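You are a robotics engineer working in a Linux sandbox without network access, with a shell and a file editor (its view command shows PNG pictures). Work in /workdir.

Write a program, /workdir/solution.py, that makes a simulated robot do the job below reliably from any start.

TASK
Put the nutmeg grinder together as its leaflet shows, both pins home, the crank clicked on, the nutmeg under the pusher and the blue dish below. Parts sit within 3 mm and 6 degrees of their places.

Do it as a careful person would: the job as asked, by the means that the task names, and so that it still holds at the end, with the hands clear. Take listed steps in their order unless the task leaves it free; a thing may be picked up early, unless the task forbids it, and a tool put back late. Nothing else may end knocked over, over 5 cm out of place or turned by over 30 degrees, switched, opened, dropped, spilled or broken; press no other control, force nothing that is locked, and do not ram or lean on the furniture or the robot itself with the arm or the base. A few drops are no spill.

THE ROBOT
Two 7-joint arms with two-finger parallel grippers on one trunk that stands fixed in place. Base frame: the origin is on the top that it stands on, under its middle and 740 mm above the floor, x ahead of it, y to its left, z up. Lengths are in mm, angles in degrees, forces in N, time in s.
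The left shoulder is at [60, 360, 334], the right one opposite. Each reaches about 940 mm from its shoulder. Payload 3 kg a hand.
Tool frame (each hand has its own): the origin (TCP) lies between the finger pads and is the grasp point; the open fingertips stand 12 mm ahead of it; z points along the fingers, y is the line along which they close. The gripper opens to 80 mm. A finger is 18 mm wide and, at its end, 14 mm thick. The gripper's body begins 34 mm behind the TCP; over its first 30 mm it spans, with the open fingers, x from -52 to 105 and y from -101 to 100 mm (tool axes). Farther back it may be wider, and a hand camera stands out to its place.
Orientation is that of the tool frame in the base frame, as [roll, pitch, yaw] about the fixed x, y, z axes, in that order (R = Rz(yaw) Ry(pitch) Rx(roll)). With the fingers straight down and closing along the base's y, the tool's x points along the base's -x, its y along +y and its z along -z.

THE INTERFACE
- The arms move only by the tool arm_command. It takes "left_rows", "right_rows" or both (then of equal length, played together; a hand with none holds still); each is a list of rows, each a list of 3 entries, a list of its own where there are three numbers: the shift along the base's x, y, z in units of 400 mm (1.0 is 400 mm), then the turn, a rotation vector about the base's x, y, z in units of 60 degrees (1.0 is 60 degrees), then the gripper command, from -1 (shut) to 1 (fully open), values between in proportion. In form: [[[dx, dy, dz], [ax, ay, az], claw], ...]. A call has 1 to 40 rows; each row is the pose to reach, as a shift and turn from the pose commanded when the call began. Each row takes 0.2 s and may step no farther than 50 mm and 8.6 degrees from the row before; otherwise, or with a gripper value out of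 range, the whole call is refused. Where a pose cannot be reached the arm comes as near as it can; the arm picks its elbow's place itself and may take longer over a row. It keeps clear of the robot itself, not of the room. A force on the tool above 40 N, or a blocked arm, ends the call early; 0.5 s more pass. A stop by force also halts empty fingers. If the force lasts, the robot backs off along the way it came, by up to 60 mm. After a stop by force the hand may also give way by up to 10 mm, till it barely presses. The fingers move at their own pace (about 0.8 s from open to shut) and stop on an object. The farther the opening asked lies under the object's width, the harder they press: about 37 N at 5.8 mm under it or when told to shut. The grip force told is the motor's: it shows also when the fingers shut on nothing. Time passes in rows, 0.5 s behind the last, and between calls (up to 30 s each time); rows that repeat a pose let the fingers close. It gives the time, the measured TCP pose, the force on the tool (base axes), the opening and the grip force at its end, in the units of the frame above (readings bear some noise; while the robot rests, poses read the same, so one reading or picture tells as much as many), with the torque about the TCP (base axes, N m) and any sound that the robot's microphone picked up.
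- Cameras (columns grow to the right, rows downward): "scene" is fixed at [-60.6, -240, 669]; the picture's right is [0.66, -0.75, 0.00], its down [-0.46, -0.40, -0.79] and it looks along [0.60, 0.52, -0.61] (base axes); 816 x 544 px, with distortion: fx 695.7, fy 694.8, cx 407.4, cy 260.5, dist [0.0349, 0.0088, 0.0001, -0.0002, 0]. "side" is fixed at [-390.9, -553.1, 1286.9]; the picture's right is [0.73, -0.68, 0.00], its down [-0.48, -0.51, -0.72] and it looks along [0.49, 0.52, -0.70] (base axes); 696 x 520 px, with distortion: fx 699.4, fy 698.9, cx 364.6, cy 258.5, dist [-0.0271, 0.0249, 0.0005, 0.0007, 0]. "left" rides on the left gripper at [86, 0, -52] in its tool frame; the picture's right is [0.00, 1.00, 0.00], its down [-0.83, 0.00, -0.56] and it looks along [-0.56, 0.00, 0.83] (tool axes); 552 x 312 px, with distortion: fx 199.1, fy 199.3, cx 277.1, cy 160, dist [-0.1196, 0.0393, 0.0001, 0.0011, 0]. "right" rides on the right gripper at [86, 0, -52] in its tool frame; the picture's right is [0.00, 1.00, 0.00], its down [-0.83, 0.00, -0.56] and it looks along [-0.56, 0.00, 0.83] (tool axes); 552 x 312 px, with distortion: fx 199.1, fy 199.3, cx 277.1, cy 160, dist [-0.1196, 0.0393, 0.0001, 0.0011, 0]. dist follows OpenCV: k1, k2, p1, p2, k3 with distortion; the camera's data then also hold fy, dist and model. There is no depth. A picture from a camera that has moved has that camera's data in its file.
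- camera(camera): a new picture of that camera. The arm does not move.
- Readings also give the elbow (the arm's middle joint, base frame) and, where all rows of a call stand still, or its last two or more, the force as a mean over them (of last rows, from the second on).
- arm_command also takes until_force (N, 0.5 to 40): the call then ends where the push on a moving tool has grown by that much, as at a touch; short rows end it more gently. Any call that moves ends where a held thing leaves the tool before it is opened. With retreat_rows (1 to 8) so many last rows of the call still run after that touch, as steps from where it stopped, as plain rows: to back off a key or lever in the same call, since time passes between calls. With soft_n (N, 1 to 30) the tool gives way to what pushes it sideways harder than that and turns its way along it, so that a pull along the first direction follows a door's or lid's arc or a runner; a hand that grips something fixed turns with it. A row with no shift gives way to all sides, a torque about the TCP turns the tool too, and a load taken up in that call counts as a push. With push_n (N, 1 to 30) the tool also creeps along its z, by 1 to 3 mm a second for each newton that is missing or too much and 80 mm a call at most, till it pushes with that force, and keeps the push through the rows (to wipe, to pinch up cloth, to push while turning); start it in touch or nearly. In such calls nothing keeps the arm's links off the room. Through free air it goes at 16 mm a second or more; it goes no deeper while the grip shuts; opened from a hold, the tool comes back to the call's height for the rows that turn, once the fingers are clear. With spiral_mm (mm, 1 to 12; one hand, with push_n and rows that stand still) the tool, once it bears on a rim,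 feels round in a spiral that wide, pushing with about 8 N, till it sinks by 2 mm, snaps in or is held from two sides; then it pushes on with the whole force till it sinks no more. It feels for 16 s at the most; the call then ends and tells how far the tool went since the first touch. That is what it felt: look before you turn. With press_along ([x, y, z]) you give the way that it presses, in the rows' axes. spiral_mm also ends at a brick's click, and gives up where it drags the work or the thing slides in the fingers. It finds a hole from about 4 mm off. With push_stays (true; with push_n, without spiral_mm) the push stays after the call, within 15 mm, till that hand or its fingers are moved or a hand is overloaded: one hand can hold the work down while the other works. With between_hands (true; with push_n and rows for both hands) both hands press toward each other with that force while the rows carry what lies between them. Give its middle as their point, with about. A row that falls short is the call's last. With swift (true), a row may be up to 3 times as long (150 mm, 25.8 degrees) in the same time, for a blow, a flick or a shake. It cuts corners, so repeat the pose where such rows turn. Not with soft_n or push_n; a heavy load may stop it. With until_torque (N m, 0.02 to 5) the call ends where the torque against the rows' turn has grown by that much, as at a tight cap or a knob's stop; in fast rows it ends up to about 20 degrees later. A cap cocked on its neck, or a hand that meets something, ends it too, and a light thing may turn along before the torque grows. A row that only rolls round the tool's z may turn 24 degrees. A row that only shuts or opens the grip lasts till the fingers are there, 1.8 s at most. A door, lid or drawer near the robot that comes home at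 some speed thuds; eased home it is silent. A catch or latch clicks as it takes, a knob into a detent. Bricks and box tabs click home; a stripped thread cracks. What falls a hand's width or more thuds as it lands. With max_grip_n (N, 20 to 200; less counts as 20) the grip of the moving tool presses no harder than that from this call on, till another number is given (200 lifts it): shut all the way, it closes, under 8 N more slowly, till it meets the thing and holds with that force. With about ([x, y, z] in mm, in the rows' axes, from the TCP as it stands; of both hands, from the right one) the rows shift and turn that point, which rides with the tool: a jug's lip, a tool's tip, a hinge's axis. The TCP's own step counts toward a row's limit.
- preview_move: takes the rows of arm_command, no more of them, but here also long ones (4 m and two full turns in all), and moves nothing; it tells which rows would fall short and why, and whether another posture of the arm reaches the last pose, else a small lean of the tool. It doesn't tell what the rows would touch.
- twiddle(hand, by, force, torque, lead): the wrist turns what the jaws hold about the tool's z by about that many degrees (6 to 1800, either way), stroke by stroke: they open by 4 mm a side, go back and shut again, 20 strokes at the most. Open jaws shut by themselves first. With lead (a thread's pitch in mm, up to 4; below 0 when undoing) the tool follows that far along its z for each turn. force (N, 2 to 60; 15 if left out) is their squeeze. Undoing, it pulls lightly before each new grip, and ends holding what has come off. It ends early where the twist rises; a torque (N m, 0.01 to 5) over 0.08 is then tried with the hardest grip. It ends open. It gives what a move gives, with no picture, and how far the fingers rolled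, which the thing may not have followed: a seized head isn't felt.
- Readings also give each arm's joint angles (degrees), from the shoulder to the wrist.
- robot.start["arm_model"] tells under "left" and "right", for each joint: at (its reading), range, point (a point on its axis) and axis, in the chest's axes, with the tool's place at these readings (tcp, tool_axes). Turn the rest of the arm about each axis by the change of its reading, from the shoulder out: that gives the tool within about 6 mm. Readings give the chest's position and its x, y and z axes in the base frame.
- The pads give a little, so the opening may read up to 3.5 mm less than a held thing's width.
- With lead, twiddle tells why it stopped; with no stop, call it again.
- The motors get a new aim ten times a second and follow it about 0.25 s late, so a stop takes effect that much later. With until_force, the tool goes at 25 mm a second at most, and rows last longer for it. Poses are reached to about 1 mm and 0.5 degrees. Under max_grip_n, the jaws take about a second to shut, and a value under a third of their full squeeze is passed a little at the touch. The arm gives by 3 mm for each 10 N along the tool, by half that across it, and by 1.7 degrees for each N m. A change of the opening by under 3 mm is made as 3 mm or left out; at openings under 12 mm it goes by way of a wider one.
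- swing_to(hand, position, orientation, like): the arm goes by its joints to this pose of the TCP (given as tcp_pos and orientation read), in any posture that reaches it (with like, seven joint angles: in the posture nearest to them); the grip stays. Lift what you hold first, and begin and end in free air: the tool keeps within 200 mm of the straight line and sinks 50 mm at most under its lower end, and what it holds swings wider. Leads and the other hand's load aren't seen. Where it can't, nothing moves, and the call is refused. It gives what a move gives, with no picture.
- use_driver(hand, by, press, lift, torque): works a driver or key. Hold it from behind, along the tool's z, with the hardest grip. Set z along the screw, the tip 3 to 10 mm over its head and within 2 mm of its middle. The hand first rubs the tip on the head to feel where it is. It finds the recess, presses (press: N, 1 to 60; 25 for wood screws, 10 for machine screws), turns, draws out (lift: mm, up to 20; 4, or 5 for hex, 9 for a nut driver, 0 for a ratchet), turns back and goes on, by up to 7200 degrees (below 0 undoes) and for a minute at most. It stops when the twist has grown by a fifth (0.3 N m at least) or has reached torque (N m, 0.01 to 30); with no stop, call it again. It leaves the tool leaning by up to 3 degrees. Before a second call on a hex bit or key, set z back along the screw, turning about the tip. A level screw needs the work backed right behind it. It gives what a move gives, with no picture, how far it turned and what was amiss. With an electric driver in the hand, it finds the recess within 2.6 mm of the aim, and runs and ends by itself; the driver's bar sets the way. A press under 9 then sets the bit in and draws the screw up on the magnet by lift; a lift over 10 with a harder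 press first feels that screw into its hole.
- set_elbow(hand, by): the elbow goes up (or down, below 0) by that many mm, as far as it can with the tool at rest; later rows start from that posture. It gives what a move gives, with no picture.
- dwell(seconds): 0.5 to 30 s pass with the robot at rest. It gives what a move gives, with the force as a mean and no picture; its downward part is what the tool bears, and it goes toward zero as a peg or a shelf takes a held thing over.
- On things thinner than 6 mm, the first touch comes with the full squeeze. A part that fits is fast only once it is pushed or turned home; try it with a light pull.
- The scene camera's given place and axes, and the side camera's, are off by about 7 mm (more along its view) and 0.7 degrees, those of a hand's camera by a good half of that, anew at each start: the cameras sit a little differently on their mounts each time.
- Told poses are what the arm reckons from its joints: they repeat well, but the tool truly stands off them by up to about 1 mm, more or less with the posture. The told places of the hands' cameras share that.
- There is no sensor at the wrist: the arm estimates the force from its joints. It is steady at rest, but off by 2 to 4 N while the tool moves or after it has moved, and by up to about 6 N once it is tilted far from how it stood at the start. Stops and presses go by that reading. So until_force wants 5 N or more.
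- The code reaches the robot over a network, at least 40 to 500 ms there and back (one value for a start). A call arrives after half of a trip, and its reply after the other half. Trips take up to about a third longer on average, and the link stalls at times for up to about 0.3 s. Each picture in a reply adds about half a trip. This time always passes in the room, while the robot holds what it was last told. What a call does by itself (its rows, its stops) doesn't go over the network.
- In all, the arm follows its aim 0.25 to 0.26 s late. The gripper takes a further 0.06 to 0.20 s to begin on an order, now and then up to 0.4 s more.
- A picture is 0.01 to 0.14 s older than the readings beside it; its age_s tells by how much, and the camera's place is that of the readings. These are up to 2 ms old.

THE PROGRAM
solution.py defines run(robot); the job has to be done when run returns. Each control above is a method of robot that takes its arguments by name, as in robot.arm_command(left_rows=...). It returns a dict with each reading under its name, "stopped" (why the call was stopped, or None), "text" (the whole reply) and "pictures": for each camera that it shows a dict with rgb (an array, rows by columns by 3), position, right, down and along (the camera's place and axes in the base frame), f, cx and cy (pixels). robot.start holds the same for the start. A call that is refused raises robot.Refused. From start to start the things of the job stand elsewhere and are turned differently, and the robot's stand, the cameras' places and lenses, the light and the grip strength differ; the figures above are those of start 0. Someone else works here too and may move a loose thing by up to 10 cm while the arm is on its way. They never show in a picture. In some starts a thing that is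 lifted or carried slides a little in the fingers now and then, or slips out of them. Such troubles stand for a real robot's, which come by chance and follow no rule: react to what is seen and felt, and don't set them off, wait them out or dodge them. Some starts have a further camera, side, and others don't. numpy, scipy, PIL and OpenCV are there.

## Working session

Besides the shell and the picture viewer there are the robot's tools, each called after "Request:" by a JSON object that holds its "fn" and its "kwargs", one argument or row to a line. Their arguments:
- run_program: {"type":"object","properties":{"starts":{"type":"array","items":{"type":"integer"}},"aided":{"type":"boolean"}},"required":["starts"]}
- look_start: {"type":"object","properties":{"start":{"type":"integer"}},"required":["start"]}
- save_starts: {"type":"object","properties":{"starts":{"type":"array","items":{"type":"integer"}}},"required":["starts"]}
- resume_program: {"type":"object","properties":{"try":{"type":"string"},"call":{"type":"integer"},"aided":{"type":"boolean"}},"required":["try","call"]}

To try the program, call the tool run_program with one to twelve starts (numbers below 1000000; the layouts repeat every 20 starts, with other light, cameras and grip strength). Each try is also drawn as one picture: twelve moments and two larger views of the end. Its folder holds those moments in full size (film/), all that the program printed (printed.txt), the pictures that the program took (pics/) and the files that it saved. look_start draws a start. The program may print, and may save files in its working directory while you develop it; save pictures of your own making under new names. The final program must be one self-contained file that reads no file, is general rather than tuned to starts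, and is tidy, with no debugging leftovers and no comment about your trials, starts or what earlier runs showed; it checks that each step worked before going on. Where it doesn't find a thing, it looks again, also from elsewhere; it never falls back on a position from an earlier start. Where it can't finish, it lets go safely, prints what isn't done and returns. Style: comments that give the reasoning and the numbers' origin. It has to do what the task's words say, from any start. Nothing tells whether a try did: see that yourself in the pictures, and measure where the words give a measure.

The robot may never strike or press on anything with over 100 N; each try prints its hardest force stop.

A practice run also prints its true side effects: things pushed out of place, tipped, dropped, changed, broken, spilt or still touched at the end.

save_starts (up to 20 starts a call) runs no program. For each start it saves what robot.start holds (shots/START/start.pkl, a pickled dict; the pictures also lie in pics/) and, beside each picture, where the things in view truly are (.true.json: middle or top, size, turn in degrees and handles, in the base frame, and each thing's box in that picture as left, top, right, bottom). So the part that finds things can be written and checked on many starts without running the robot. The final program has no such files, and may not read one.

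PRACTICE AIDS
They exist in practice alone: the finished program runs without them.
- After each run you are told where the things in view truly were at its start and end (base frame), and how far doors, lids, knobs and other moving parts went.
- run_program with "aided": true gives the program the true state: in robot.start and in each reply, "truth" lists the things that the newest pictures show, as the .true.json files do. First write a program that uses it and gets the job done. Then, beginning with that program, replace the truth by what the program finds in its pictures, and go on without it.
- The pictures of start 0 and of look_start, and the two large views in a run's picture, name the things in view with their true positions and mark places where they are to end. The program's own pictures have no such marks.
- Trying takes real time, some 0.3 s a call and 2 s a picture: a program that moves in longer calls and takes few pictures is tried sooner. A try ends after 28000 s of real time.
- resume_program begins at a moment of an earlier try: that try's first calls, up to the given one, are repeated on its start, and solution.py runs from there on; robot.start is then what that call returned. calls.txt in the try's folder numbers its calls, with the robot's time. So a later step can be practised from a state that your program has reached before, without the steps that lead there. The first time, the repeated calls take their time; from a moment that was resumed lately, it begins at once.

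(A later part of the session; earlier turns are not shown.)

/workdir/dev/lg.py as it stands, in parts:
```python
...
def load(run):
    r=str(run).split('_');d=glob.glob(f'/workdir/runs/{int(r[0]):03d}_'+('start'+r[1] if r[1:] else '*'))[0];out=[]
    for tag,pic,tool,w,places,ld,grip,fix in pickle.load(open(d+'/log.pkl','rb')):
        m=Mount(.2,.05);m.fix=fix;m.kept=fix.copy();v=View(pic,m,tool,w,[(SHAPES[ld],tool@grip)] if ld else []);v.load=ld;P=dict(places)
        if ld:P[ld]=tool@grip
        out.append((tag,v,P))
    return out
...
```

```bash
cd /workdir; cmp solution.py bak/final_081.py && echo same; ls runs/081_start141 runs/081_start141/film; cat runs/081_start141/printed.txt; ls runs/081_start141/pics | tail -24; grep -n -i -E "block|stopp" runs/081_start141/calls.txt | cut -c1-300 | head; echo; grep -n -i -E "force|stopp" runs/081_start143/calls.txt | cut -c1-260| head -20; tail -3 runs/081_start141/calls.txt | cut -c1-300
```

```text
same
runs/081_start141:
calls.txt
film
film.png
pics
printed.txt
solution.py

runs/081_start141/film:
00_0s.png
01_52s.png
02_94s.png
03_171s.png
04_244s.png
05_338s.png
06_523s.png
07_722s.png
08_974s.png
09_1145s.png
10_1343s.png
11_1507s.png
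drum: the drum has slid in the fingers
crank: the crank slipped out of the fingers
crank: the crank lay where no hand could take it
crank: the left arm did not get where it was sent (stopped in row 5 (left hand): the arm was blocked (arm near the robot's body); the commanded pose is now the measured one)
chute: the chute has slid in the fingers
885_left.json
885_left.png
890_left.json
890_left.png
898_left.json
898_left.png
900_left.json
900_left.png
904_left.json
904_left.png
907_left.json
907_left.png
910_left.json
910_left.png
913_left.json
913_left.png
922_left.json
922_left.png
931_left.json
931_left.png
934_left.json
934_left.png
936_left.json
936_left.png

883 1503.5 s arm_command
884 1505.2 s arm_command
885 1506.5 s swing_to
```

View /workdir/runs/081_start141/film.png

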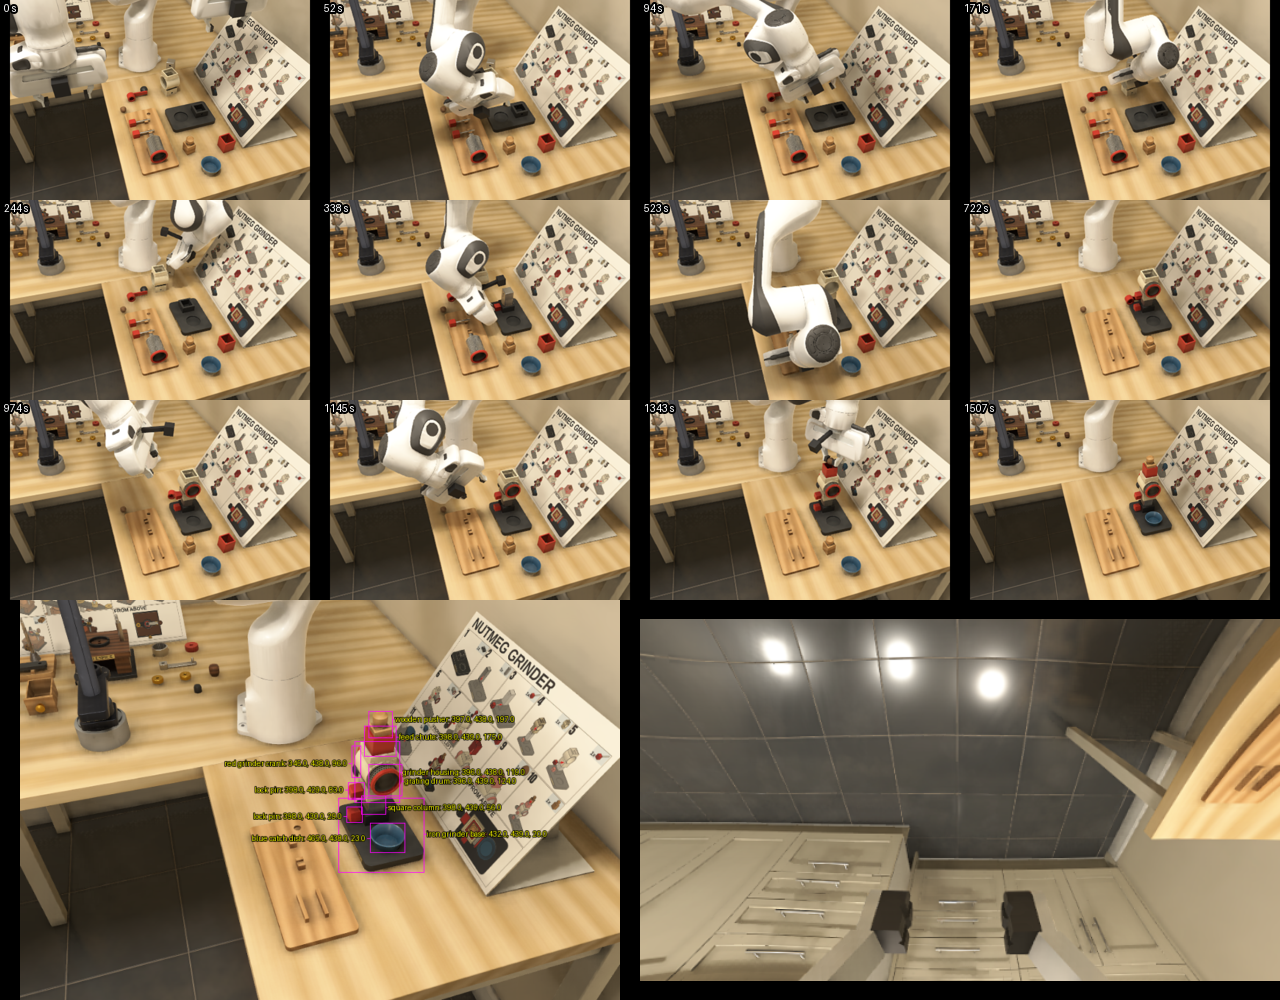

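```bash
cd /workdir/runs/081_start141; ls pics/*.png | tr '\n' ' ' | sed 's/pics\///g'; echo; cat pics/885_left.json | head -40; awk '$2>640 && $2<1200' calls.txt | awk '{printf "%s:%s:%s ", $1,$2,substr($4,1,5)}'
```

```text
000_left.png 000_right.png 000_scene.png 000_side.png 008_left.png 010_left.png 014_left.png 016_left.png 020_left.png 026_left.png 029_left.png 034_left.png 045_right.png 051_right.png 062_right.png 076_left.png 085_left.png 087_left.png 094_left.png 101_left.png 110_left.png 112_left.png 120_left.png 127_left.png 135_left.png 138_left.png 140_left.png 143_left.png 146_left.png 149_left.png 159_left.png 163_left.png 169_left.png 178_left.png 181_left.png 183_left.png 186_left.png 189_left.png 193_left.png 203_left.png 224_left.png 229_left.png 238_left.png 240_left.png 243_left.png 246_left.png 250_left.png 253_left.png 262_left.png 265_left.png 273_left.png 282_left.png 284_left.png 286_left.png 289_left.png 292_left.png 295_left.png 305_left.png 337_left.png 339_left.png 346_left.png 354_left.png 356_left.png 358_left.png 365_left.png 367_left.png 370_left.png 373_left.png 375_left.png 378_left.png 384_left.png 389_left.png 397_left.png 399_left.png 401_left.png 404_left.png 408_left.png 411_left.png 420_left.png 473_left.png 485_right.png 493_right.png 496_right.png 504_left.png 506_left.png 509_left.png 511_left.png 514_left.png 519_left.png 524_left.png 526_left.png 528_left.png 531_left.png 533_left.png 535_left.png 555_left.png 558_left.png 561_left.png 563_left.png 566_left.png 569_left.png 572_left.png 578_left.png 580_left.png 588_left.png 590_left.png 593_left.png 595_left.png 600_left.png 603_left.png 612_right.png 620_right.png 622_right.png 630_right.png 635_right.png 643_right.png 645_right.png 648_right.png 651_right.png 662_right.png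 665_right.png 695_right.png 705_left.png 721_left.png 726_left.png 732_left.png 740_left.png 742_left.png 745_left.png 752_left.png 756_left.png 759_left.png 762_left.png 764_left.png 769_left.png 772_left.png 777_left.png 785_left.png 788_left.png 790_left.png 793_left.png 796_left.png 799_left.png 808_left.png 813_left.png 821_left.png 823_left.png 826_left.png 829_left.png 832_left.png 835_left.png 845_left.png 850_left.png 855_left.png 863_left.png 865_left.png 867_left.png 870_left.png 873_left.png 876_left.png 885_left.png 890_left.png 898_left.png 900_left.png 904_left.png 907_left.png 910_left.png 913_left.png 922_left.png 931_left.png 934_left.png 936_left.png 
{"position": [311.2, 441.3, 304.2], "right": [0.0091, 1.0, -0.0069], "down": [0.8277, -0.0036, 0.5612], "along": [0.5611, -0.0108, -0.8277], "f": 199.1, "cx": 277.1, "cy": 160.0, "fy": 199.3, "dist": [-0.1196, 0.0393, 0.0001, 0.0011, 0], "model": "radial", "age_s": 0.042}406:640.4:arm_c 407:641.7:arm_c 408:643.0:arm_c 409:644.3:arm_c 410:645.6:arm_c 411:646.9:arm_c 412:648.1:arm_c 413:649.4:arm_c 414:650.7:arm_c 415:652.0:arm_c 416:653.2:arm_c 417:654.5:arm_c 418:655.7:arm_c 419:657.0:arm_c 420:658.3:arm_c 421:659.6:arm_c 422:660.9:arm_c 423:662.1:arm_c 424:663.4:arm_c 425:664.7:arm_c 426:666.0:arm_c 427:667.0:arm_c 428:668.3:arm_c 429:669.2:arm_c 430:672.3:arm_c 431:672.4:camer 432:677.0:arm_c 433:680.4:arm_c 434:683.7:arm_c 435:687.0:arm_c 436:688.1:arm_c 437:689.5:swing 438:689.7:previ 439:689.9:previ 440:696.4:arm_c 441:697.4:set_e 442:697.6:camer 443:698.8:arm_c 444:699.9:arm_c 445:702.6:arm_c 446:703.8:arm_c 447:704.9:arm_c 448:706.4:arm_c 449:707.3:arm_c 450:707.4:camer 451:709.0:arm_c 452:710.0:set_e 453:710.1:camer 454:712.8:arm_c 455:714.5:arm_c 456:715.6:set_e 457:722.4:arm_c 458:726.1:arm_c 459:729.6:arm_c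 460:729.8:camer 461:733.8:arm_c 462:733.9:camer 463:736.9:arm_c 464:738.2:arm_c 465:738.4:camer 466:740.4:arm_c 467:740.5:camer 468:744.0:arm_c 469:745.0:set_e 470:745.2:camer 471:749.1:arm_c 472:750.0:set_e 473:752.7:arm_c 474:753.7:set_e 475:753.9:camer 476:767.3:arm_c 477:769.0:arm_c 478:770.0:set_e 479:770.1:camer 480:771.9:arm_c 481:772.1:camer 482:773.8:arm_c 483:774.0:camer 484:795.3:arm_c 485:796.3:set_e 486:796.5:camer 487:798.7:arm_c 488:798.9:camer 489:800.9:arm_c 490:801.1:camer 491:833.8:arm_c 492:836.5:arm_c 493:838.6:arm_c 494:839.8:swing 495:840.0:previ 496:846.5:arm_c 497:847.6:arm_c 498:848.6:arm_c 499:851.3:arm_c 500:852.4:arm_c 501:853.5:arm_c 502:861.7:arm_c 503:863.4:arm_c 504:865.1:arm_c 505:872.0:arm_c 506:875.7:arm_c 507:878.4:arm_c 508:878.5:camer 509:882.4:arm_c 510:883.3:arm_c 511:883.4:camer 512:886.4:arm_c 513:887.7:arm_c 514:887.9:camer 515:889.6:arm_c 516:889.8:camer 517:893.0:arm_c 518:893.9:arm_c 519:894.1:camer 520:897.8:arm_c 521:900.5:arm_c 522:900.7:camer 523:912.7:arm_c 524:915.3:arm_c 525:915.5:camer 526:920.5:arm_c 527:924.6:arm_c 528:928.7:arm_c 529:930.8:arm_c 530:930.9:camer 531:932.5:arm_c 532:932.7:camer 533:945.0:previ 534:945.2:previ 535:948.6:arm_c 536:950.1:arm_c 537:952.0:arm_c 538:955.5:arm_c 539:959.2:arm_c 540:959.4:camer 541:963.4:arm_c 542:963.5:camer 543:966.5:arm_c 544:967.9:arm_c 545:968.1:camer 546:970.1:arm_c 547:970.2:camer 548:973.5:arm_c 549:974.8:set_e 550:975.8:arm_c 551:976.0:camer 552:979.7:arm_c 553:982.4:arm_c 554:982.6:camer 555:995.8:arm_c 556:997.9:arm_c 557:999.2:swing 558:999.4:previ 559:999.6:previ 560:1006.5:arm_c 561:1007.7:set_e 562:1008.8:arm_c 563:1009.0:camer 564:1010.2:arm_c 565:1011.2:arm_c 566:1013.9:arm_c 567:1015.0:arm_c 568:1016.0:arm_c 569:1017.5:arm_c 570:1018.4:arm_c 571:1018.5:camer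 572:1020.1:arm_c 573:1020.3:camer 574:1022.4:arm_c 575:1023.7:set_e 576:1030.3:arm_c 577:1031.6:arm_c 578:1032.5:arm_c 579:1034.2:arm_c 580:1034.4:camer 581:1035.2:previ 582:1035.4:previ 583:1038.5:arm_c 584:1040.7:arm_c 585:1040.9:camer 586:1042.2:arm_c 587:1043.2:arm_c 588:1045.9:arm_c 589:1047.0:arm_c 590:1048.1:arm_c 591:1049.5:arm_c 592:1050.4:arm_c 593:1050.6:camer 594:1052.2:arm_c 595:1052.3:camer 596:1056.1:arm_c 597:1057.4:set_e 598:1057.6:camer 599:1059.7:arm_c 600:1060.7:arm_c 601:1060.9:camer 602:1062.2:arm_c 603:1063.3:arm_c 604:1066.7:arm_c 605:1069.9:arm_c 606:1073.2:arm_c 607:1076.5:arm_c 608:1077.5:arm_c 609:1079.4:arm_c 610:1080.5:arm_c 611:1081.5:arm_c 612:1081.7:camer 613:1083.1:arm_c 614:1084.2:arm_c 615:1084.3:camer 616:1085.6:arm_c 617:1086.7:arm_c 618:1087.8:arm_c 619:1088.9:arm_c 620:1092.2:arm_c 621:1093.4:arm_c 622:1094.7:arm_c 623:1096.0:arm_c 624:1097.2:arm_c 625:1098.5:arm_c 626:1099.8:arm_c 627:1101.1:arm_c 628:1102.3:arm_c 629:1103.6:arm_c 630:1104.8:arm_c 631:1105.7:arm_c 632:1107.0:arm_c 633:1108.7:arm_c 634:1112.0:arm_c 635:1115.3:arm_c 636:1118.5:arm_c 637:1122.0:arm_c 638:1123.0:arm_c 639:1124.1:swing 640:1125.4:arm_c 641:1126.2:arm_c 642:1128.1:arm_c 643:1129.1:set_e 644:1129.3:camer 645:1133.2:arm_c 646:1136.0:arm_c 647:1138.1:arm_c 648:1139.4:swing 649:1142.3:arm_c 650:1145.2:arm_c 651:1147.6:arm_c 652:1148.6:set_e 653:1148.8:camer 654:1149.8:previ 655:1153.1:arm_c 656:1156.0:arm_c 657:1158.5:arm_c 658:1159.6:arm_c 659:1160.6:arm_c 660:1163.3:arm_c 661:1164.4:arm_c 662:1165.4:arm_c 663:1166.9:arm_c 664:1167.8:arm_c 665:1169.3:arm_c 666:1170.8:arm_c 667:1171.7:arm_c 668:1173.3:arm_c 669:1173.5:camer 670:1177.1:arm_c 671:1179.9:arm_c 672:1182.6:arm_c 673:1183.6:set_e 674:1183.8:camer 675:1184.7:previ 676:1184.9:previ 677:1188.2:arm_c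 678:1190.9:arm_c 679:1193.7:arm_c 680:1193.9:camer 681:1195.1:arm_c 682:1196.2:arm_c 683:1198.9:arm_c 
```

```bash
cd /workdir; grep -n "^class \|^    def \|^def " solution.py | sed -n 60,260p
```

```text
580:class Body:
584:    def __init__(self, parts, T, sigma, axes=EYE4, held=False):
591:    def T(self):
594:    def seen_from(self, view):
605:def fit(bodies, views, reaches=(4, 2), screens=(), learn=False):
665:def tints(image):
690:class Slices:
696:    def __init__(self, views, low, high, slack):
701:    def __getitem__(self, level):
718:    def gather(self, terms):
730:    def guesses(self, name, lying, period):
757:def laid(name, *turns):
784:def others(places, *names):
788:def middle_of(name, T):
792:def resting(name, T, mm, degrees, loose=0.0):
798:def painted(name, T, views, screens):
813:def hole_votes(T, views, screens):
834:def hole_turn(T, views, screens):
839:def fitted(name, T, views, screens, mm, loose=0.0, lead=0.0):
853:def first_pose(name):
857:def flat_poses(name):
863:def leaning_poses(name):
874:def could_rest(name, T, places, slack):
890:def candidates(name, slices, places, poses, loose=0):
892:    def ranked_with(T, mm=2 * slices.slack + 1):
916:def recognised(name, slices, places, fallen):
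928:def nearest_rest(name, T):
934:def rest_under(places):
953:class Trouble(Exception):
957:class Arm:
958:    def __init__(self, job, hand, parking):
974:    def read(self, what):
978:    def T(self):
983:    def width(self):
986:    def force(self):
990:    def row(self, shift, spin):
993:    def as_rows(self, poses):
998:    def rows(self, poses, opening=None, **options):
1002:    def step(self, shift, spin=np.zeros(3)):
1006:    def check_load(self):
1013:    def load_balls(self):
1020:    def follow(self, poses, opening=None):
1035:    def move(self, T, step=20.0, opening=None):
1038:    def settle(self, T):
1045:    def fingers(self, opening, **options):
1053:    def push(self, way, length, force, step=1.5):
1060:    def feel_to(self, T, way=None, force=12):
1072:    def tidy_elbow(self):
1078:    def reaches(self, T):
1088:    def look(self):
1093:    def links(self, q):
1099:    def pedestals(self):
1107:    def as_solids(self, q=None):
1117:    def hand_clearance(self, tool, width, solids, extra=None, far=40.0, fingers=1.0):
1124:    def clearance(self, q, width, solids, extra=None, far=40.0, fingers=1.0):
1129:    def can_be_at(self, T, load=True):
1135:    def way_to(self, T, opening=None, swivel=0):
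1167:    def go(self, way, T, opening=None, swivel=0):
1179:    def swing(self, T, q):
1186:    def travel(self, T, opening=None, swivel=0):
1193:    def reach_in(self, push):
1199:    def look_from(self, poses):
1209:    def come_over(self, T):
1215:    def park(self):
1223:    def hazard(self, way):
1234:    def ways(self, first, last, swivel, tries):
1269:def thinned(start, poses, step):
1304:def lean(heading, tilt):
1309:def grasps(frame, headings, width, best, ahead=0.0, most=65, cost=0):
1343:def pinches(point, width, axis):
1366:def all_holds(name):
1386:def goals_for(name, places):
1396:def goal_on_table(T):
1400:def entry(goal):
1405:def margins(arm, stages, width, solids, swivel=0):
1432:def plan_takes(arm, T, width, solids):
1441:def laid_out(name):
1446:def is_laid_out(name, T):
1452:def aslant(T):
1457:def plan_move(arm, name, places, goals, enough=np.inf):
1498:def ranked(arm, poses, costs, margin, opening, way=None):
1503:def plan_pushes(arm, name, places, short):
1524:def plan_turns(arm, places, spin):
1535:def best_of(plans):
1539:def backstop(arm, passed, pushes):
1548:def built_up_to(name, places):
1556:def with_push(plan, push):
1562:def plan_step(arms, name, places, enough=np.inf):
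1587:def without(places, names):
1591:def has_air(name, poses, places):
1595:def table_corner(places):
1603:def table_spots(name, places, yaws, step, lying=EYE4):
1611:def lack(arms, names, places, floor=UNDOABLE, undoable=UNDOABLE):
1623:def rate_holds(arm, name, T, places, among=True, taking=True):
1643:def plan_shifts(arms, name, spots, places):
1658:def plan_shift(arms, name, T, places):
1666:def unease(arms, spots):
1671:def plan_stopover(arms, name, spots, goals, places):
1692:def plan_site(arms, places):
1714:def blockers(doable, places, loose):
1725:def plan_aside(arms, doable, places, steps, site):
1765:def ways_out(arms, name, places):
1778:def plan_nudges(arm, name, places, ways):
1797:def has_lane(base, shift, places):
1803:def better_sites(arms, built, stuck, places):
1806:    def grinder_at(shift):
1809:    def freedom(grinder):
1814:    def lacking(grinder):
1831:def plan_drags(arm, handle, built, places, sites):
1848:def plan_views(arm, places, point, heading, slope, reach):
1887:class Job:
1888:    def __init__(self, robot):
1899:    def call(self, control, **arguments):
1908:    def survey(self, aside=0):
1919:    def look_at(self, arm, point, heading, slope, reach):
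1923:    def calibrate(self, views, reaches):
1932:    def find_laid_out(self, names, slices, least):
1939:    def find_mount(self, views):
1952:    def find_others(self, views, aside):
1963:    def find_everything(self):
1992:    def watch(self, view):
2000:    def look_round(self, aside=0):
2020:    def search(self, views, aside, thorough):
2038:    def locate(self, name, bodies, known, aside, fallen=True):
2063:    def relocate(self, name, T):
2071:    def grinder(self, mm):
2075:    def see_grinder(self, views):
2085:    def see_part(self, name, views, mm, degrees, along=0.0):
2115:    def way_in(self, name):
2118:    def see_load(self, arm, view):
2140:    def take(self, plan):
2175:    def let_go(self, arm):
2181:    def set_down(self, arm, T):
2205:    def shift(self, plan):
2209:    def line_up(self, plan, before):
2233:    def insert(self, plan):
2268:    def corner_first(self, arm, T, k):
2284:    def choose(self, planner):
2294:    def push_home(self, name):
2322:    def back_up(self, plan):
2335:    def click(self, arm):
2358:    def seat(self, name):
2361:    def misfit(self, name):
2371:    def steps_left(self):
2374:    def dare(self, resort):
2378:    def clear_for(self, planner, site):
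2397:    def plan(self, planner, site):
2408:    def nudge(self, name):
2422:    def drag_grinder(self, stuck):
2446:    def confirmed(self, plan):
2449:    def make_room(self):
2458:    def bring(self, name):
2478:    def see_facing(self, name):
2488:    def straighten_crank(self):
2508:    def see_tower(self, views, name):
2515:    def is_home(self, name):
2524:    def inspect(self, name, arm, home=True, least=ABSENT):
2542:    def do_step(self, name):
2560:    def put_back(self, arm):
2575:    def recover(self):
2590:    def attempt(self, what, step, *arguments):
2601:    def review(self):
2614:    def work(self):
2625:    def clear_hands(self):
2641:def run(robot):
```

```bash
cd /workdir/runs/081_start141; python3 - <<'E'
from PIL import Image, ImageDraw
def sheet(names,out,cols=3):
    ims=[Image.open(f'pics/{n}.png').convert('RGB') for n in names]
    w,h=ims[0].size;S=Image.new('RGB',(w*cols,h*((len(ims)+cols-1)//cols)))
    for i,(n,im) in enumerate(zip(names,ims)):
        ImageDraw.Draw(im).text((4,4),n,fill=(255,255,0));S.paste(im,(i%cols*w,i//cols*h))
    S.save(out)
sheet(['835_left','845_left','850_left','873_left','876_left','885_left'],'/workdir/pics/nut141.png')
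sheet(['504_left','535_left','558_left','566_left','569_left','572_left','578_left','580_left','588_left','600_left','603_left','612_right'],'/workdir/pics/crank141.png')
E
python3 - <<'E'
import json,glob
for f in sorted(glob.glob('/workdir/runs/081_start141/pics/[56]*.json')):
    d=json.load(open(f));print(f[-16:],d['position'],d['along'])
E
sed -n 955,1268p /workdir/solution.py
```

```text
cs/504_left.json [249.9, 171.0, 349.9] [0.0051, 0.0013, -1.0]
cs/506_left.json [440.1, 149.6, 349.6] [-0.0053, -0.0021, -1.0]
cs/509_left.json [620.4, 170.0, 349.8] [-0.0033, -0.0008, -1.0]
cs/511_left.json [620.7, 350.7, 399.9] [-0.0047, -0.0047, -1.0]
cs/514_left.json [440.8, 350.9, 349.3] [-0.0054, 0.0007, -1.0]
cs/519_left.json [259.1, 360.4, 349.6] [0.0048, 0.0011, -1.0]
cs/524_left.json [378.0, 350.9, 177.9] [-0.4353, 0.202, -0.8773]
cs/526_left.json [314.1, 360.1, 201.8] [-0.0546, 0.1548, -0.9865]
cs/528_left.json [241.4, 320.2, 178.0] [0.3114, 0.3658, -0.8772]
cs/531_left.json [448.1, 384.8, 184.2] [-0.4766, 0.0378, -0.8783]
cs/533_left.json [340.6, 354.0, 208.8] [-0.0031, 0.1733, -0.9848]
cs/535_left.json [292.2, 319.5, 185.4] [0.3136, 0.3621, -0.8778]
cs/555_left.json [290.3, 140.1, 350.8] [0.0001, 0.0016, -1.0]
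cs/558_left.json [479.5, 121.3, 350.5] [0.0027, -0.0027, -1.0]
cs/561_left.json [660.4, 141.0, 349.4] [-0.0029, -0.0083, -1.0]
cs/563_left.json [660.0, 320.1, 350.2] [-0.0045, -0.0017, -1.0]
cs/566_left.json [479.4, 320.6, 350.0] [0.0011, -0.0005, -1.0]
cs/569_left.json [299.8, 330.2, 349.9] [0.0065, -0.0006, -1.0]
cs/572_left.json [450.4, 462.8, 210.8] [-0.6747, 0.0735, -0.7345]
cs/578_left.json [319.1, 383.4, 202.3] [-0.016, 0.17, -0.9853]
cs/580_left.json [266.0, 347.7, 178.4] [0.3114, 0.363, -0.8782]
cs/588_left.json [250.3, 170.1, 349.3] [0.0041, -0.001, -1.0]
cs/590_left.json [440.4, 151.2, 349.4] [-0.0036, -0.0066, -1.0]
cs/593_left.json [619.6, 170.4, 349.7] [-0.0034, 0.0014, -1.0]
cs/595_left.json [620.5, 350.6, 399.6] [-0.004, -0.0016, -1.0]
cs/600_left.json [439.4, 350.3, 349.8] [0.0024, -0.0007, -1.0]
cs/603_left.json [259.4, 360.8, 349.5] [0.0053, 0.0, -1.0]
s/612_right.json [271.1, 308.8, 78.9] [0.3086, 0.7528, -0.5814]
s/620_right.json [277.5, 321.9, 42.0] [0.3, 0.75, -0.5895]
s/622_right.json [277.2, 321.9, 62.5] [0.3001, 0.7501, -0.5893]
s/630_right.json [317.5, 187.4, 79.5] [0.0035, 0.8079, -0.5893]
s/635_right.json [384.8, 357.2, 109.5] [-0.5628, 0.0033, -0.8266]
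s/643_right.json [385.1, 358.1, 69.4] [-0.5606, 0.0001, -0.8281]
s/645_right.json [384.8, 358.0, 89.6] [-0.5606, 0.0006, -0.828]
s/648_right.json [393.6, 447.1, 221.9] [-0.5561, 0.5318, -0.6387]
s/651_right.json [398.2, 447.7, 203.9] [-0.5489, 0.5304, -0.646]
s/662_right.json [396.7, 447.4, 203.6] [-0.547, 0.5241, -0.6528]
s/665_right.json [401.6, 447.4, 203.7] [-0.5496, 0.5217, -0.6525]
s/695_right.json [423.8, 421.4, 234.9] [-0.5423, 0.5254, -0.6556]


class Arm:
    def __init__(self, job, hand, parking):
        self.job, self.robot, self.hand = job, job.robot, hand
        self.chain = Chain(self.robot.start, hand)
        self.mount = Mount()
        self.opening = 80.0                 # what the fingers were last told
        self.load, self.grip = None, None   # the part in the hand, and its pose in the tool frame
        self.taken, self.held_width = None, 0.0     # that pose and the opening when it was gripped
        self.source = None                  # where it lay before
        self.marks, self.slid = None, False     # its edges in the last picture, and whether they have ever moved
        self.daring = 0.0                   # how much of the margins a plan may use up
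        self.swivels = (0,)                 # how far aside a plan may turn the elbow to take a part
        self.swivel = 0                     # how far aside it is now
        self.parking, self.parked = parking, self.chain.solve(parking)[0][0]
        self.other = None
        self.barred = []                    # poses that looked reachable, but are not

    def read(self, what):
        return np.array(self.job.reply[self.hand + "_" + what], float)

    @property
    def T(self):
        rotation = Rotation.from_euler("xyz", self.read("orientation"), degrees=True)
        return pose(self.read("tcp_pos"), rotation.as_matrix())

    @property
    def width(self):
        return float(self.read("width"))

    def force(self):
        key = "mean force" if self.hand + "_mean force" in self.job.reply else "ft_force"
        return self.read(key)

    def row(self, shift, spin):
        return [(shift / 400).tolist(), (spin / 60).tolist(), self.opening / 40 - 1]

    def as_rows(self, poses):
        """Rows through poses. They count from the pose as it reads, so a steady sag drops out."""
        now = self.T
        return {self.hand + "_rows": [self.row(T[:3, 3] - now[:3, 3], untwist(T @ inv(now))[3:]) for T in poses]}

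    def rows(self, poses, opening=None, **options):
        self.opening = self.opening if opening is None else float(np.clip(opening, 0, 80))
        return self.job.call("arm_command", **self.as_rows(poses), **options)

    def step(self, shift, spin=np.zeros(3)):
        """Rows for a small move. Under load they must count from the pose as commanded, not as it reads."""
        return {self.hand + "_rows": [self.row(shift, spin)] * 3}

    def check_load(self):
        if self.load and (self.width < self.held_width - 6 or "left the tool" in str(self.job.reply["stopped"])):
            name, self.load = self.load, None
            self.job.places[name] = self.T @ self.grip
            self.job.lost.add(name)
            raise Trouble(f"the {name} slipped out of the fingers")

    def load_balls(self):
        """The part in the hand. One that has slid may hang lower."""
        if self.load:
            lower = inv(self.T) @ shifted(self.T @ self.grip, -UP * SLIDE)
            return np.vstack([load_balls(self.load, T) for T in [self.grip] + [lower] * self.slid])
        return None

    def follow(self, poses, opening=None):
        """Runs through poses in free air, and makes sure that it got there."""
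        while poses:
            now = self.T
            # The arm shares a turn of the hand out among its joints, so its elbow is seen to every 70 degrees.
            n = next((k for k, T in enumerate(poses[:38]) if k and gap(now, T)[1] > 70), min(len(poses), 38))
            piece, poses = poses[:n], poses[n:]
            reply = self.rows(line(now, piece[0], 45, 8) + piece[1:], opening)
            self.check_load()
            if reply["stopped"] or gap(self.T, piece[-1])[0] > 8:
                self.barred.append((poses or piece)[-1])
                why = reply["stopped"] or "out of reach"
                raise Trouble(f"the {self.hand} arm did not get where it was sent ({why})")
            self.tidy_elbow()

    def move(self, T, step=20.0, opening=None):
        self.follow(line(self.T, T, step), opening)

    def settle(self, T):
        """Takes out what a move left of its error."""
        for _ in range(2):
            mm, degrees = gap(self.T, T)
            if mm > 0.25 or degrees > 0.15:
                self.rows(line(self.T, T, 5) + [T])

    def fingers(self, opening, **options):
        self.rows([self.T] * 2, opening, **options)
        for _ in range(4):
            before = self.width
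            self.rows([self.T])
            if abs(self.width - before) < 0.3:
                break

    def push(self, way, length, force, step=1.5):
        """Goes up to `length` along `way` till the push has grown by `force`; tells whether it touched."""
        now = self.T
        reply = self.rows(line(now, shifted(now, way * length), max(step, length / 38)), until_force=force)
        self.check_load()
        return bool(reply["stopped"])

    def feel_to(self, T, way=None, force=12):
        """Feels its way to T, along the fingers or another `way`; tells whether it got there. In some postures the
        force reading jumps while the arm moves, so only a second stop at the same place counts."""
        way = T[:3, 2] if way is None else way
        left = (T - self.T)[:3, 3] @ way
        while left > 4 and self.push(way, left - 3, force, 4):
            before, left = left, (T - self.T)[:3, 3] @ way
            if before - left < 1.5:
                return False
        self.settle(T)
        return True

    def tidy_elbow(self):
        """The arm lets its elbow drift aside; the plans, and the room to the wall, count on it on top."""
        (q,), (room,) = self.chain.solve(self.T)
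        if not self.swivel and room > 0 and np.linalg.norm(self.chain.frames(q)[0][:3, 3] - self.read("elbow")) > 35:
            self.job.call("set_elbow", hand=self.hand, by=100)

    def reaches(self, T):
        """Asks the robot, which keeps a wider berth of itself in places, whether a pose can be had."""
        self.other.park()
        first, last = self.chain.solve([self.T, T])[0]
        way = list(self.chain.frames(np.linspace(first, last, 8)[1:-1])[3]) + [T]
        if "no clear posture" in self.job.call("preview_move", **self.as_rows(way))["text"]:
            self.barred.append(T)
            return False
        return True

    def look(self):
        reply = self.job.call("camera", camera=self.hand)
        load = [(SHAPES[self.load], self.T @ self.grip)] if self.load else []
        return View(reply["pictures"][self.hand], self.mount, self.T, self.width, load)

    def links(self, q):
        elbow, fore, wrist, _ = self.chain.frames(q)
        shoulder = elbow @ TR(-CRANKED, 0, -UPPER) @ RZ(-self.chain.sign * q[..., 2])
        return np.concatenate([placed(shoulder, SHOULDER), placed(elbow, ELBOW), placed(fore, FOREARM),
                               placed(wrist, WRIST_LINK)], -2)

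    def pedestals(self):
        """Both arms' fixed feet and the camera mast between them, as they measure in the pictures, with the
        berth that the robot keeps of them."""
        feet = [(pose(arm.chain.shoulder * [1, 1, 0] + [0, 0, z]), np.array([r, r, h]), True)
                for arm, radius in ((self, 78), (self.other, 87)) for r, z, h in ((90, 30, 30), (radius, 200, 200))]
        between = (self.chain.shoulder + self.other.chain.shoulder) / 2
        return feet + [(pose(between), np.array([60, 60, 600]), True)]

    def as_solids(self, q=None):
        """This arm as something that the other may hit."""
        q = self.read("joint angles") if q is None else q
        tool = self.chain.frames(q)[3]
        balls = [(pose(b[:3]), np.full(3, b[3]), True) for b in self.links(q)]
        return balls + [(tool @ TR(0, 0, -80), np.array([32, 104, 46]), False),
                        (tool @ TR(70, 0, -65), np.array([38, 22, 32]), False),
                        (tool @ TR(0, 0, -11), np.array([11, 60, 23]), False),
                        (tool @ TR(0, 0, -140), np.array([75, 75, 30]), True)]

    def hand_clearance(self, tool, width, solids, extra=None, far=40.0, fingers=1.0):
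        """Air (mm, beyond the margins) between the hand at each pose and the solids. That at the fingers
        counts `fingers` times."""
        hand = HAND if extra is None else np.vstack([HAND, extra])
        return np.minimum(distance(placed(tool, hand), solids + self.pedestals(), far),
                          fingers * distance(placed(tool, finger_balls(width)), solids, far / fingers))

    def clearance(self, q, width, solids, extra=None, far=40.0, fingers=1.0):
        """The same for the whole arm in each posture."""
        return np.minimum(self.hand_clearance(self.chain.frames(q)[3], width, solids, extra, far, fingers),
                          distance(self.links(q), solids, far))

    def can_be_at(self, T, load=True):
        """Whether the arm reaches a pose, and touches nothing there (with its load, if that counts)."""
        q, room = self.chain.solve(T)
        solids = solids_of(self.job.places, but=[self.load]) + self.other.as_solids()
        return room[0] > 0 and self.clearance(q, self.width, solids, self.load_balls() if load else None)[0] > -3

    def way_to(self, T, opening=None, swivel=0):
        """Postures that lead to T and keep clear of all that is known, straight in the joints if that will do."""
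        solids = solids_of(self.job.places, but=[self.load]) + self.other.as_solids()
        width = self.width if self.load or opening is None else max(self.width, opening)
        load = self.load_balls()
        (first,), (room,) = self.chain.solve(self.T)
        if self.swivel or room < -10:
            first = self.read("joint angles")
        (last,), (room,) = self.chain.solve(T, swivel)
        ends = self.clearance(np.array([first, last]), width, solids, load)

        def postures(way):
            return np.vstack([np.linspace(a, b, int(np.abs(b - a).max() / 2.5) + 2)[1:] for a, b in zip(way, way[1:])])

        def is_clear(q, air):
            # Near its ends, a way needs no more air than they have themselves.
            P = self.chain.frames(np.vstack([first, q]))[3][:, :3, 3]
            wanted = np.minimum.reduce([np.full(len(q), air),
                                        ends[0] - 1 + air / 100 * np.linalg.norm(P[1:] - P[0], axis=1),
                                        ends[1] - 1 + air / 100 * np.linalg.norm(P[1:] - P[-1], axis=1)])
            return all((self.clearance(q[k::4], width, solids, load, air + 1) >= wanted[k::4]).all()
                       for k in (2, 0, 1, 3) if len(q) > k)

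        # A way with less air is taken only if there is no other, or if it is much safer for the load.
        best, least = None, np.inf if room > 0 and ends[1] > -3 else 0
        for air, tries, price in ((15, 30, 0), (8, 120, 30), (3, 300, 120), (1, 0, 1000)):
            ways = map(postures, self.ways(first, last, swivel, tries)) if price < least else ()
            q = next((q for q in ways if is_clear(q, air)), None)
            if q is not None and price + self.hazard([first, *q]) < least:
                best, least = q, price + self.hazard([first, *q])
        return best

    def go(self, way, T, opening=None, swivel=0):
        """Goes through postures to T. Rows leave the posture to the arm, so to and from an odd one it goes by its
        joints, 15 degrees at a time."""
        poses = list(self.chain.frames(way)[3][:-1]) + [T]
        if not (swivel or self.swivel):
            return self.follow(thinned(self.T, poses, 25 if self.load else 40), opening)
        self.swivel = swivel or self.swivel
        self.rows([self.T], opening)
        for q, S in list(zip(way, poses))[::-6][::-1]:
            self.swing(S, q)
        self.swivel = swivel

    def swing(self, T, q):
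        reply = self.job.call("swing_to", hand=self.hand, position=T[:3, 3].tolist(), like=q.tolist(),
                              orientation=Rotation.from_matrix(T[:3, :3]).as_euler("xyz", degrees=True).tolist())
        self.check_load()
        if reply["stopped"] or np.abs(self.read("joint angles") - q)[3:].max() > 25:
            raise Trouble(f"the {self.hand} arm did not get into its posture")

    def travel(self, T, opening=None, swivel=0):
        way = self.way_to(T, opening, swivel)
        if way is None:
            self.barred.append(T)
            raise Trouble(f"the {self.hand} arm finds no clear way")
        self.go(way, T, opening, swivel)

    def reach_in(self, push):
        """Brings the fingers to a planned pose, feeling the last of the way; tells whether they got there."""
        self.travel(push.pose @ TR(0, 0, -BACK), push.opening)
        self.settle(push.pose @ TR(0, 0, -BACK))
        return self.feel_to(push.pose)

    def look_from(self, poses):
        """A list with one picture, from the first of the poses that can be got to; or an empty one."""
        self.other.park()
        for T in poses:
            way = self.way_to(T, 80) if self.can_be_at(T) else None
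            if way is not None:
                self.go(way, T, None if self.load else 80)
                return [self.look()]
        return []

    def come_over(self, T):
        """Brings the load to a pose or, if there is room, so far above it that a slide on the way does no harm."""
        self.other.park()
        high = shifted(T, UP * SLIDE)
        self.travel(high if self.can_be_at(high) else T)

    def park(self):
        """The other arm's plans count on this one's whole posture, so that is put right, too."""
        if gap(self.T, self.parking)[0] > 20:
            self.travel(self.parking)
            if np.abs(self.read("joint angles") - self.parked).max() > 6:
                with suppress(self.robot.Refused):
                    self.swing(self.parking, self.parked)

    def hazard(self, way):
        """The length (mm) of a way, each stretch weighted by the chance that the load would bounce off the table if it
        slipped there. A part gets about 0.6 times as far as it falls, and the edges lie some 25 mm past the things."""
        if not self.load:
            return 0.0
        q = np.vstack([np.linspace(a, b, 5) for a, b in zip(way, way[1:])])
        P, (far, near) = (self.chain.frames(q)[3] @ self.grip)[:, :3, 3], table_corner(self.job.places)
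        room = np.maximum([far + 25 - P[:, 0], P[:, 1] - near + 25], 0)
        chance = np.exp(-room / np.maximum(0.6 * P[:, 2], 5)).sum(0)
        return (chance[1:] + chance[:-1]) / 2 @ np.linalg.norm(np.diff(P, axis=0), axis=1)

    def ways(self, first, last, swivel, tries):
        """Ways in the joints: straight or over the top, then by random postures; short and safe ones first. From near
        the table's edges, a load may go inward low down before it rises."""
        def steps_to(poses, q, swivel):
            found, room = self.chain.solve(poses, swivel)
            return [[p] for p, r in zip(found, room) if r > JOINT_ROOM and np.abs(p - q).max() < 60]

        def exits(q, swivel, swings=()):
            T, heights = self.chain.frames(q)[3], (15, 30, 45, 90) if swivel else (50, 110, 180)
            poses = [shifted(T @ TR(0, 0, -back), UP * up) for up in heights for back in (0, 50)]
            lifts = [[]] + steps_to(poses, q, swivel)
            return lifts + [way + [[q, *way][-1] + a * np.eye(7)[0]] for way in lifts for a in swings]

        def at_random(k):
            # Leaning the upper arm back and opening the elbow lifts the hand and hardly tilts it.
            spread, lift = np.array([1, 1, 0, 1, 1, 1, 2]) * (4 + 25 * k / tries), np.array([0, -12, 0, 0, 0, 12, 0])
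            vias = [first + (last - first) * t + dice.normal(size=7) * spread + lift
                    for t in np.sort(dice.random(1 + k % 2))]
            return [first, *np.clip(vias, low + JOINT_ROOM, high - JOINT_ROOM), last]

        def cost(way):
            return np.abs(np.diff(way, axis=0)[:, :6]).max(1).sum() + len(way) + 2 * self.hazard(way)

        # From a corner close to its foot, the arm may first have to swing round that as it is.
        starts, ends = (exits(q, aside, (50, 75, -50) if aside or tries > 200 else ())
                        for q, aside in ((first, self.swivel), (last, swivel)))
        if not self.swivel and self.hazard([first, last]) > 20:
            inward = [shifted(self.T, way * length + UP * up) for way in RZ(np.arange(45, 226, 30))[:, :3, 0]
                      for length in (80, 150) for up in (20, 55)]
            starts += [[p, *lift] for p, in steps_to(inward, first, 0) for lift in exits(p, 0)[::2]]
        yield from sorted(([first, *a, *b[::-1], last] for a in starts for b in ends), key=cost)
        dice, (low, high) = np.random.default_rng(tries), self.chain.limits.T
        yield from sorted(map(at_random, range(tries)), key=cost)
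```

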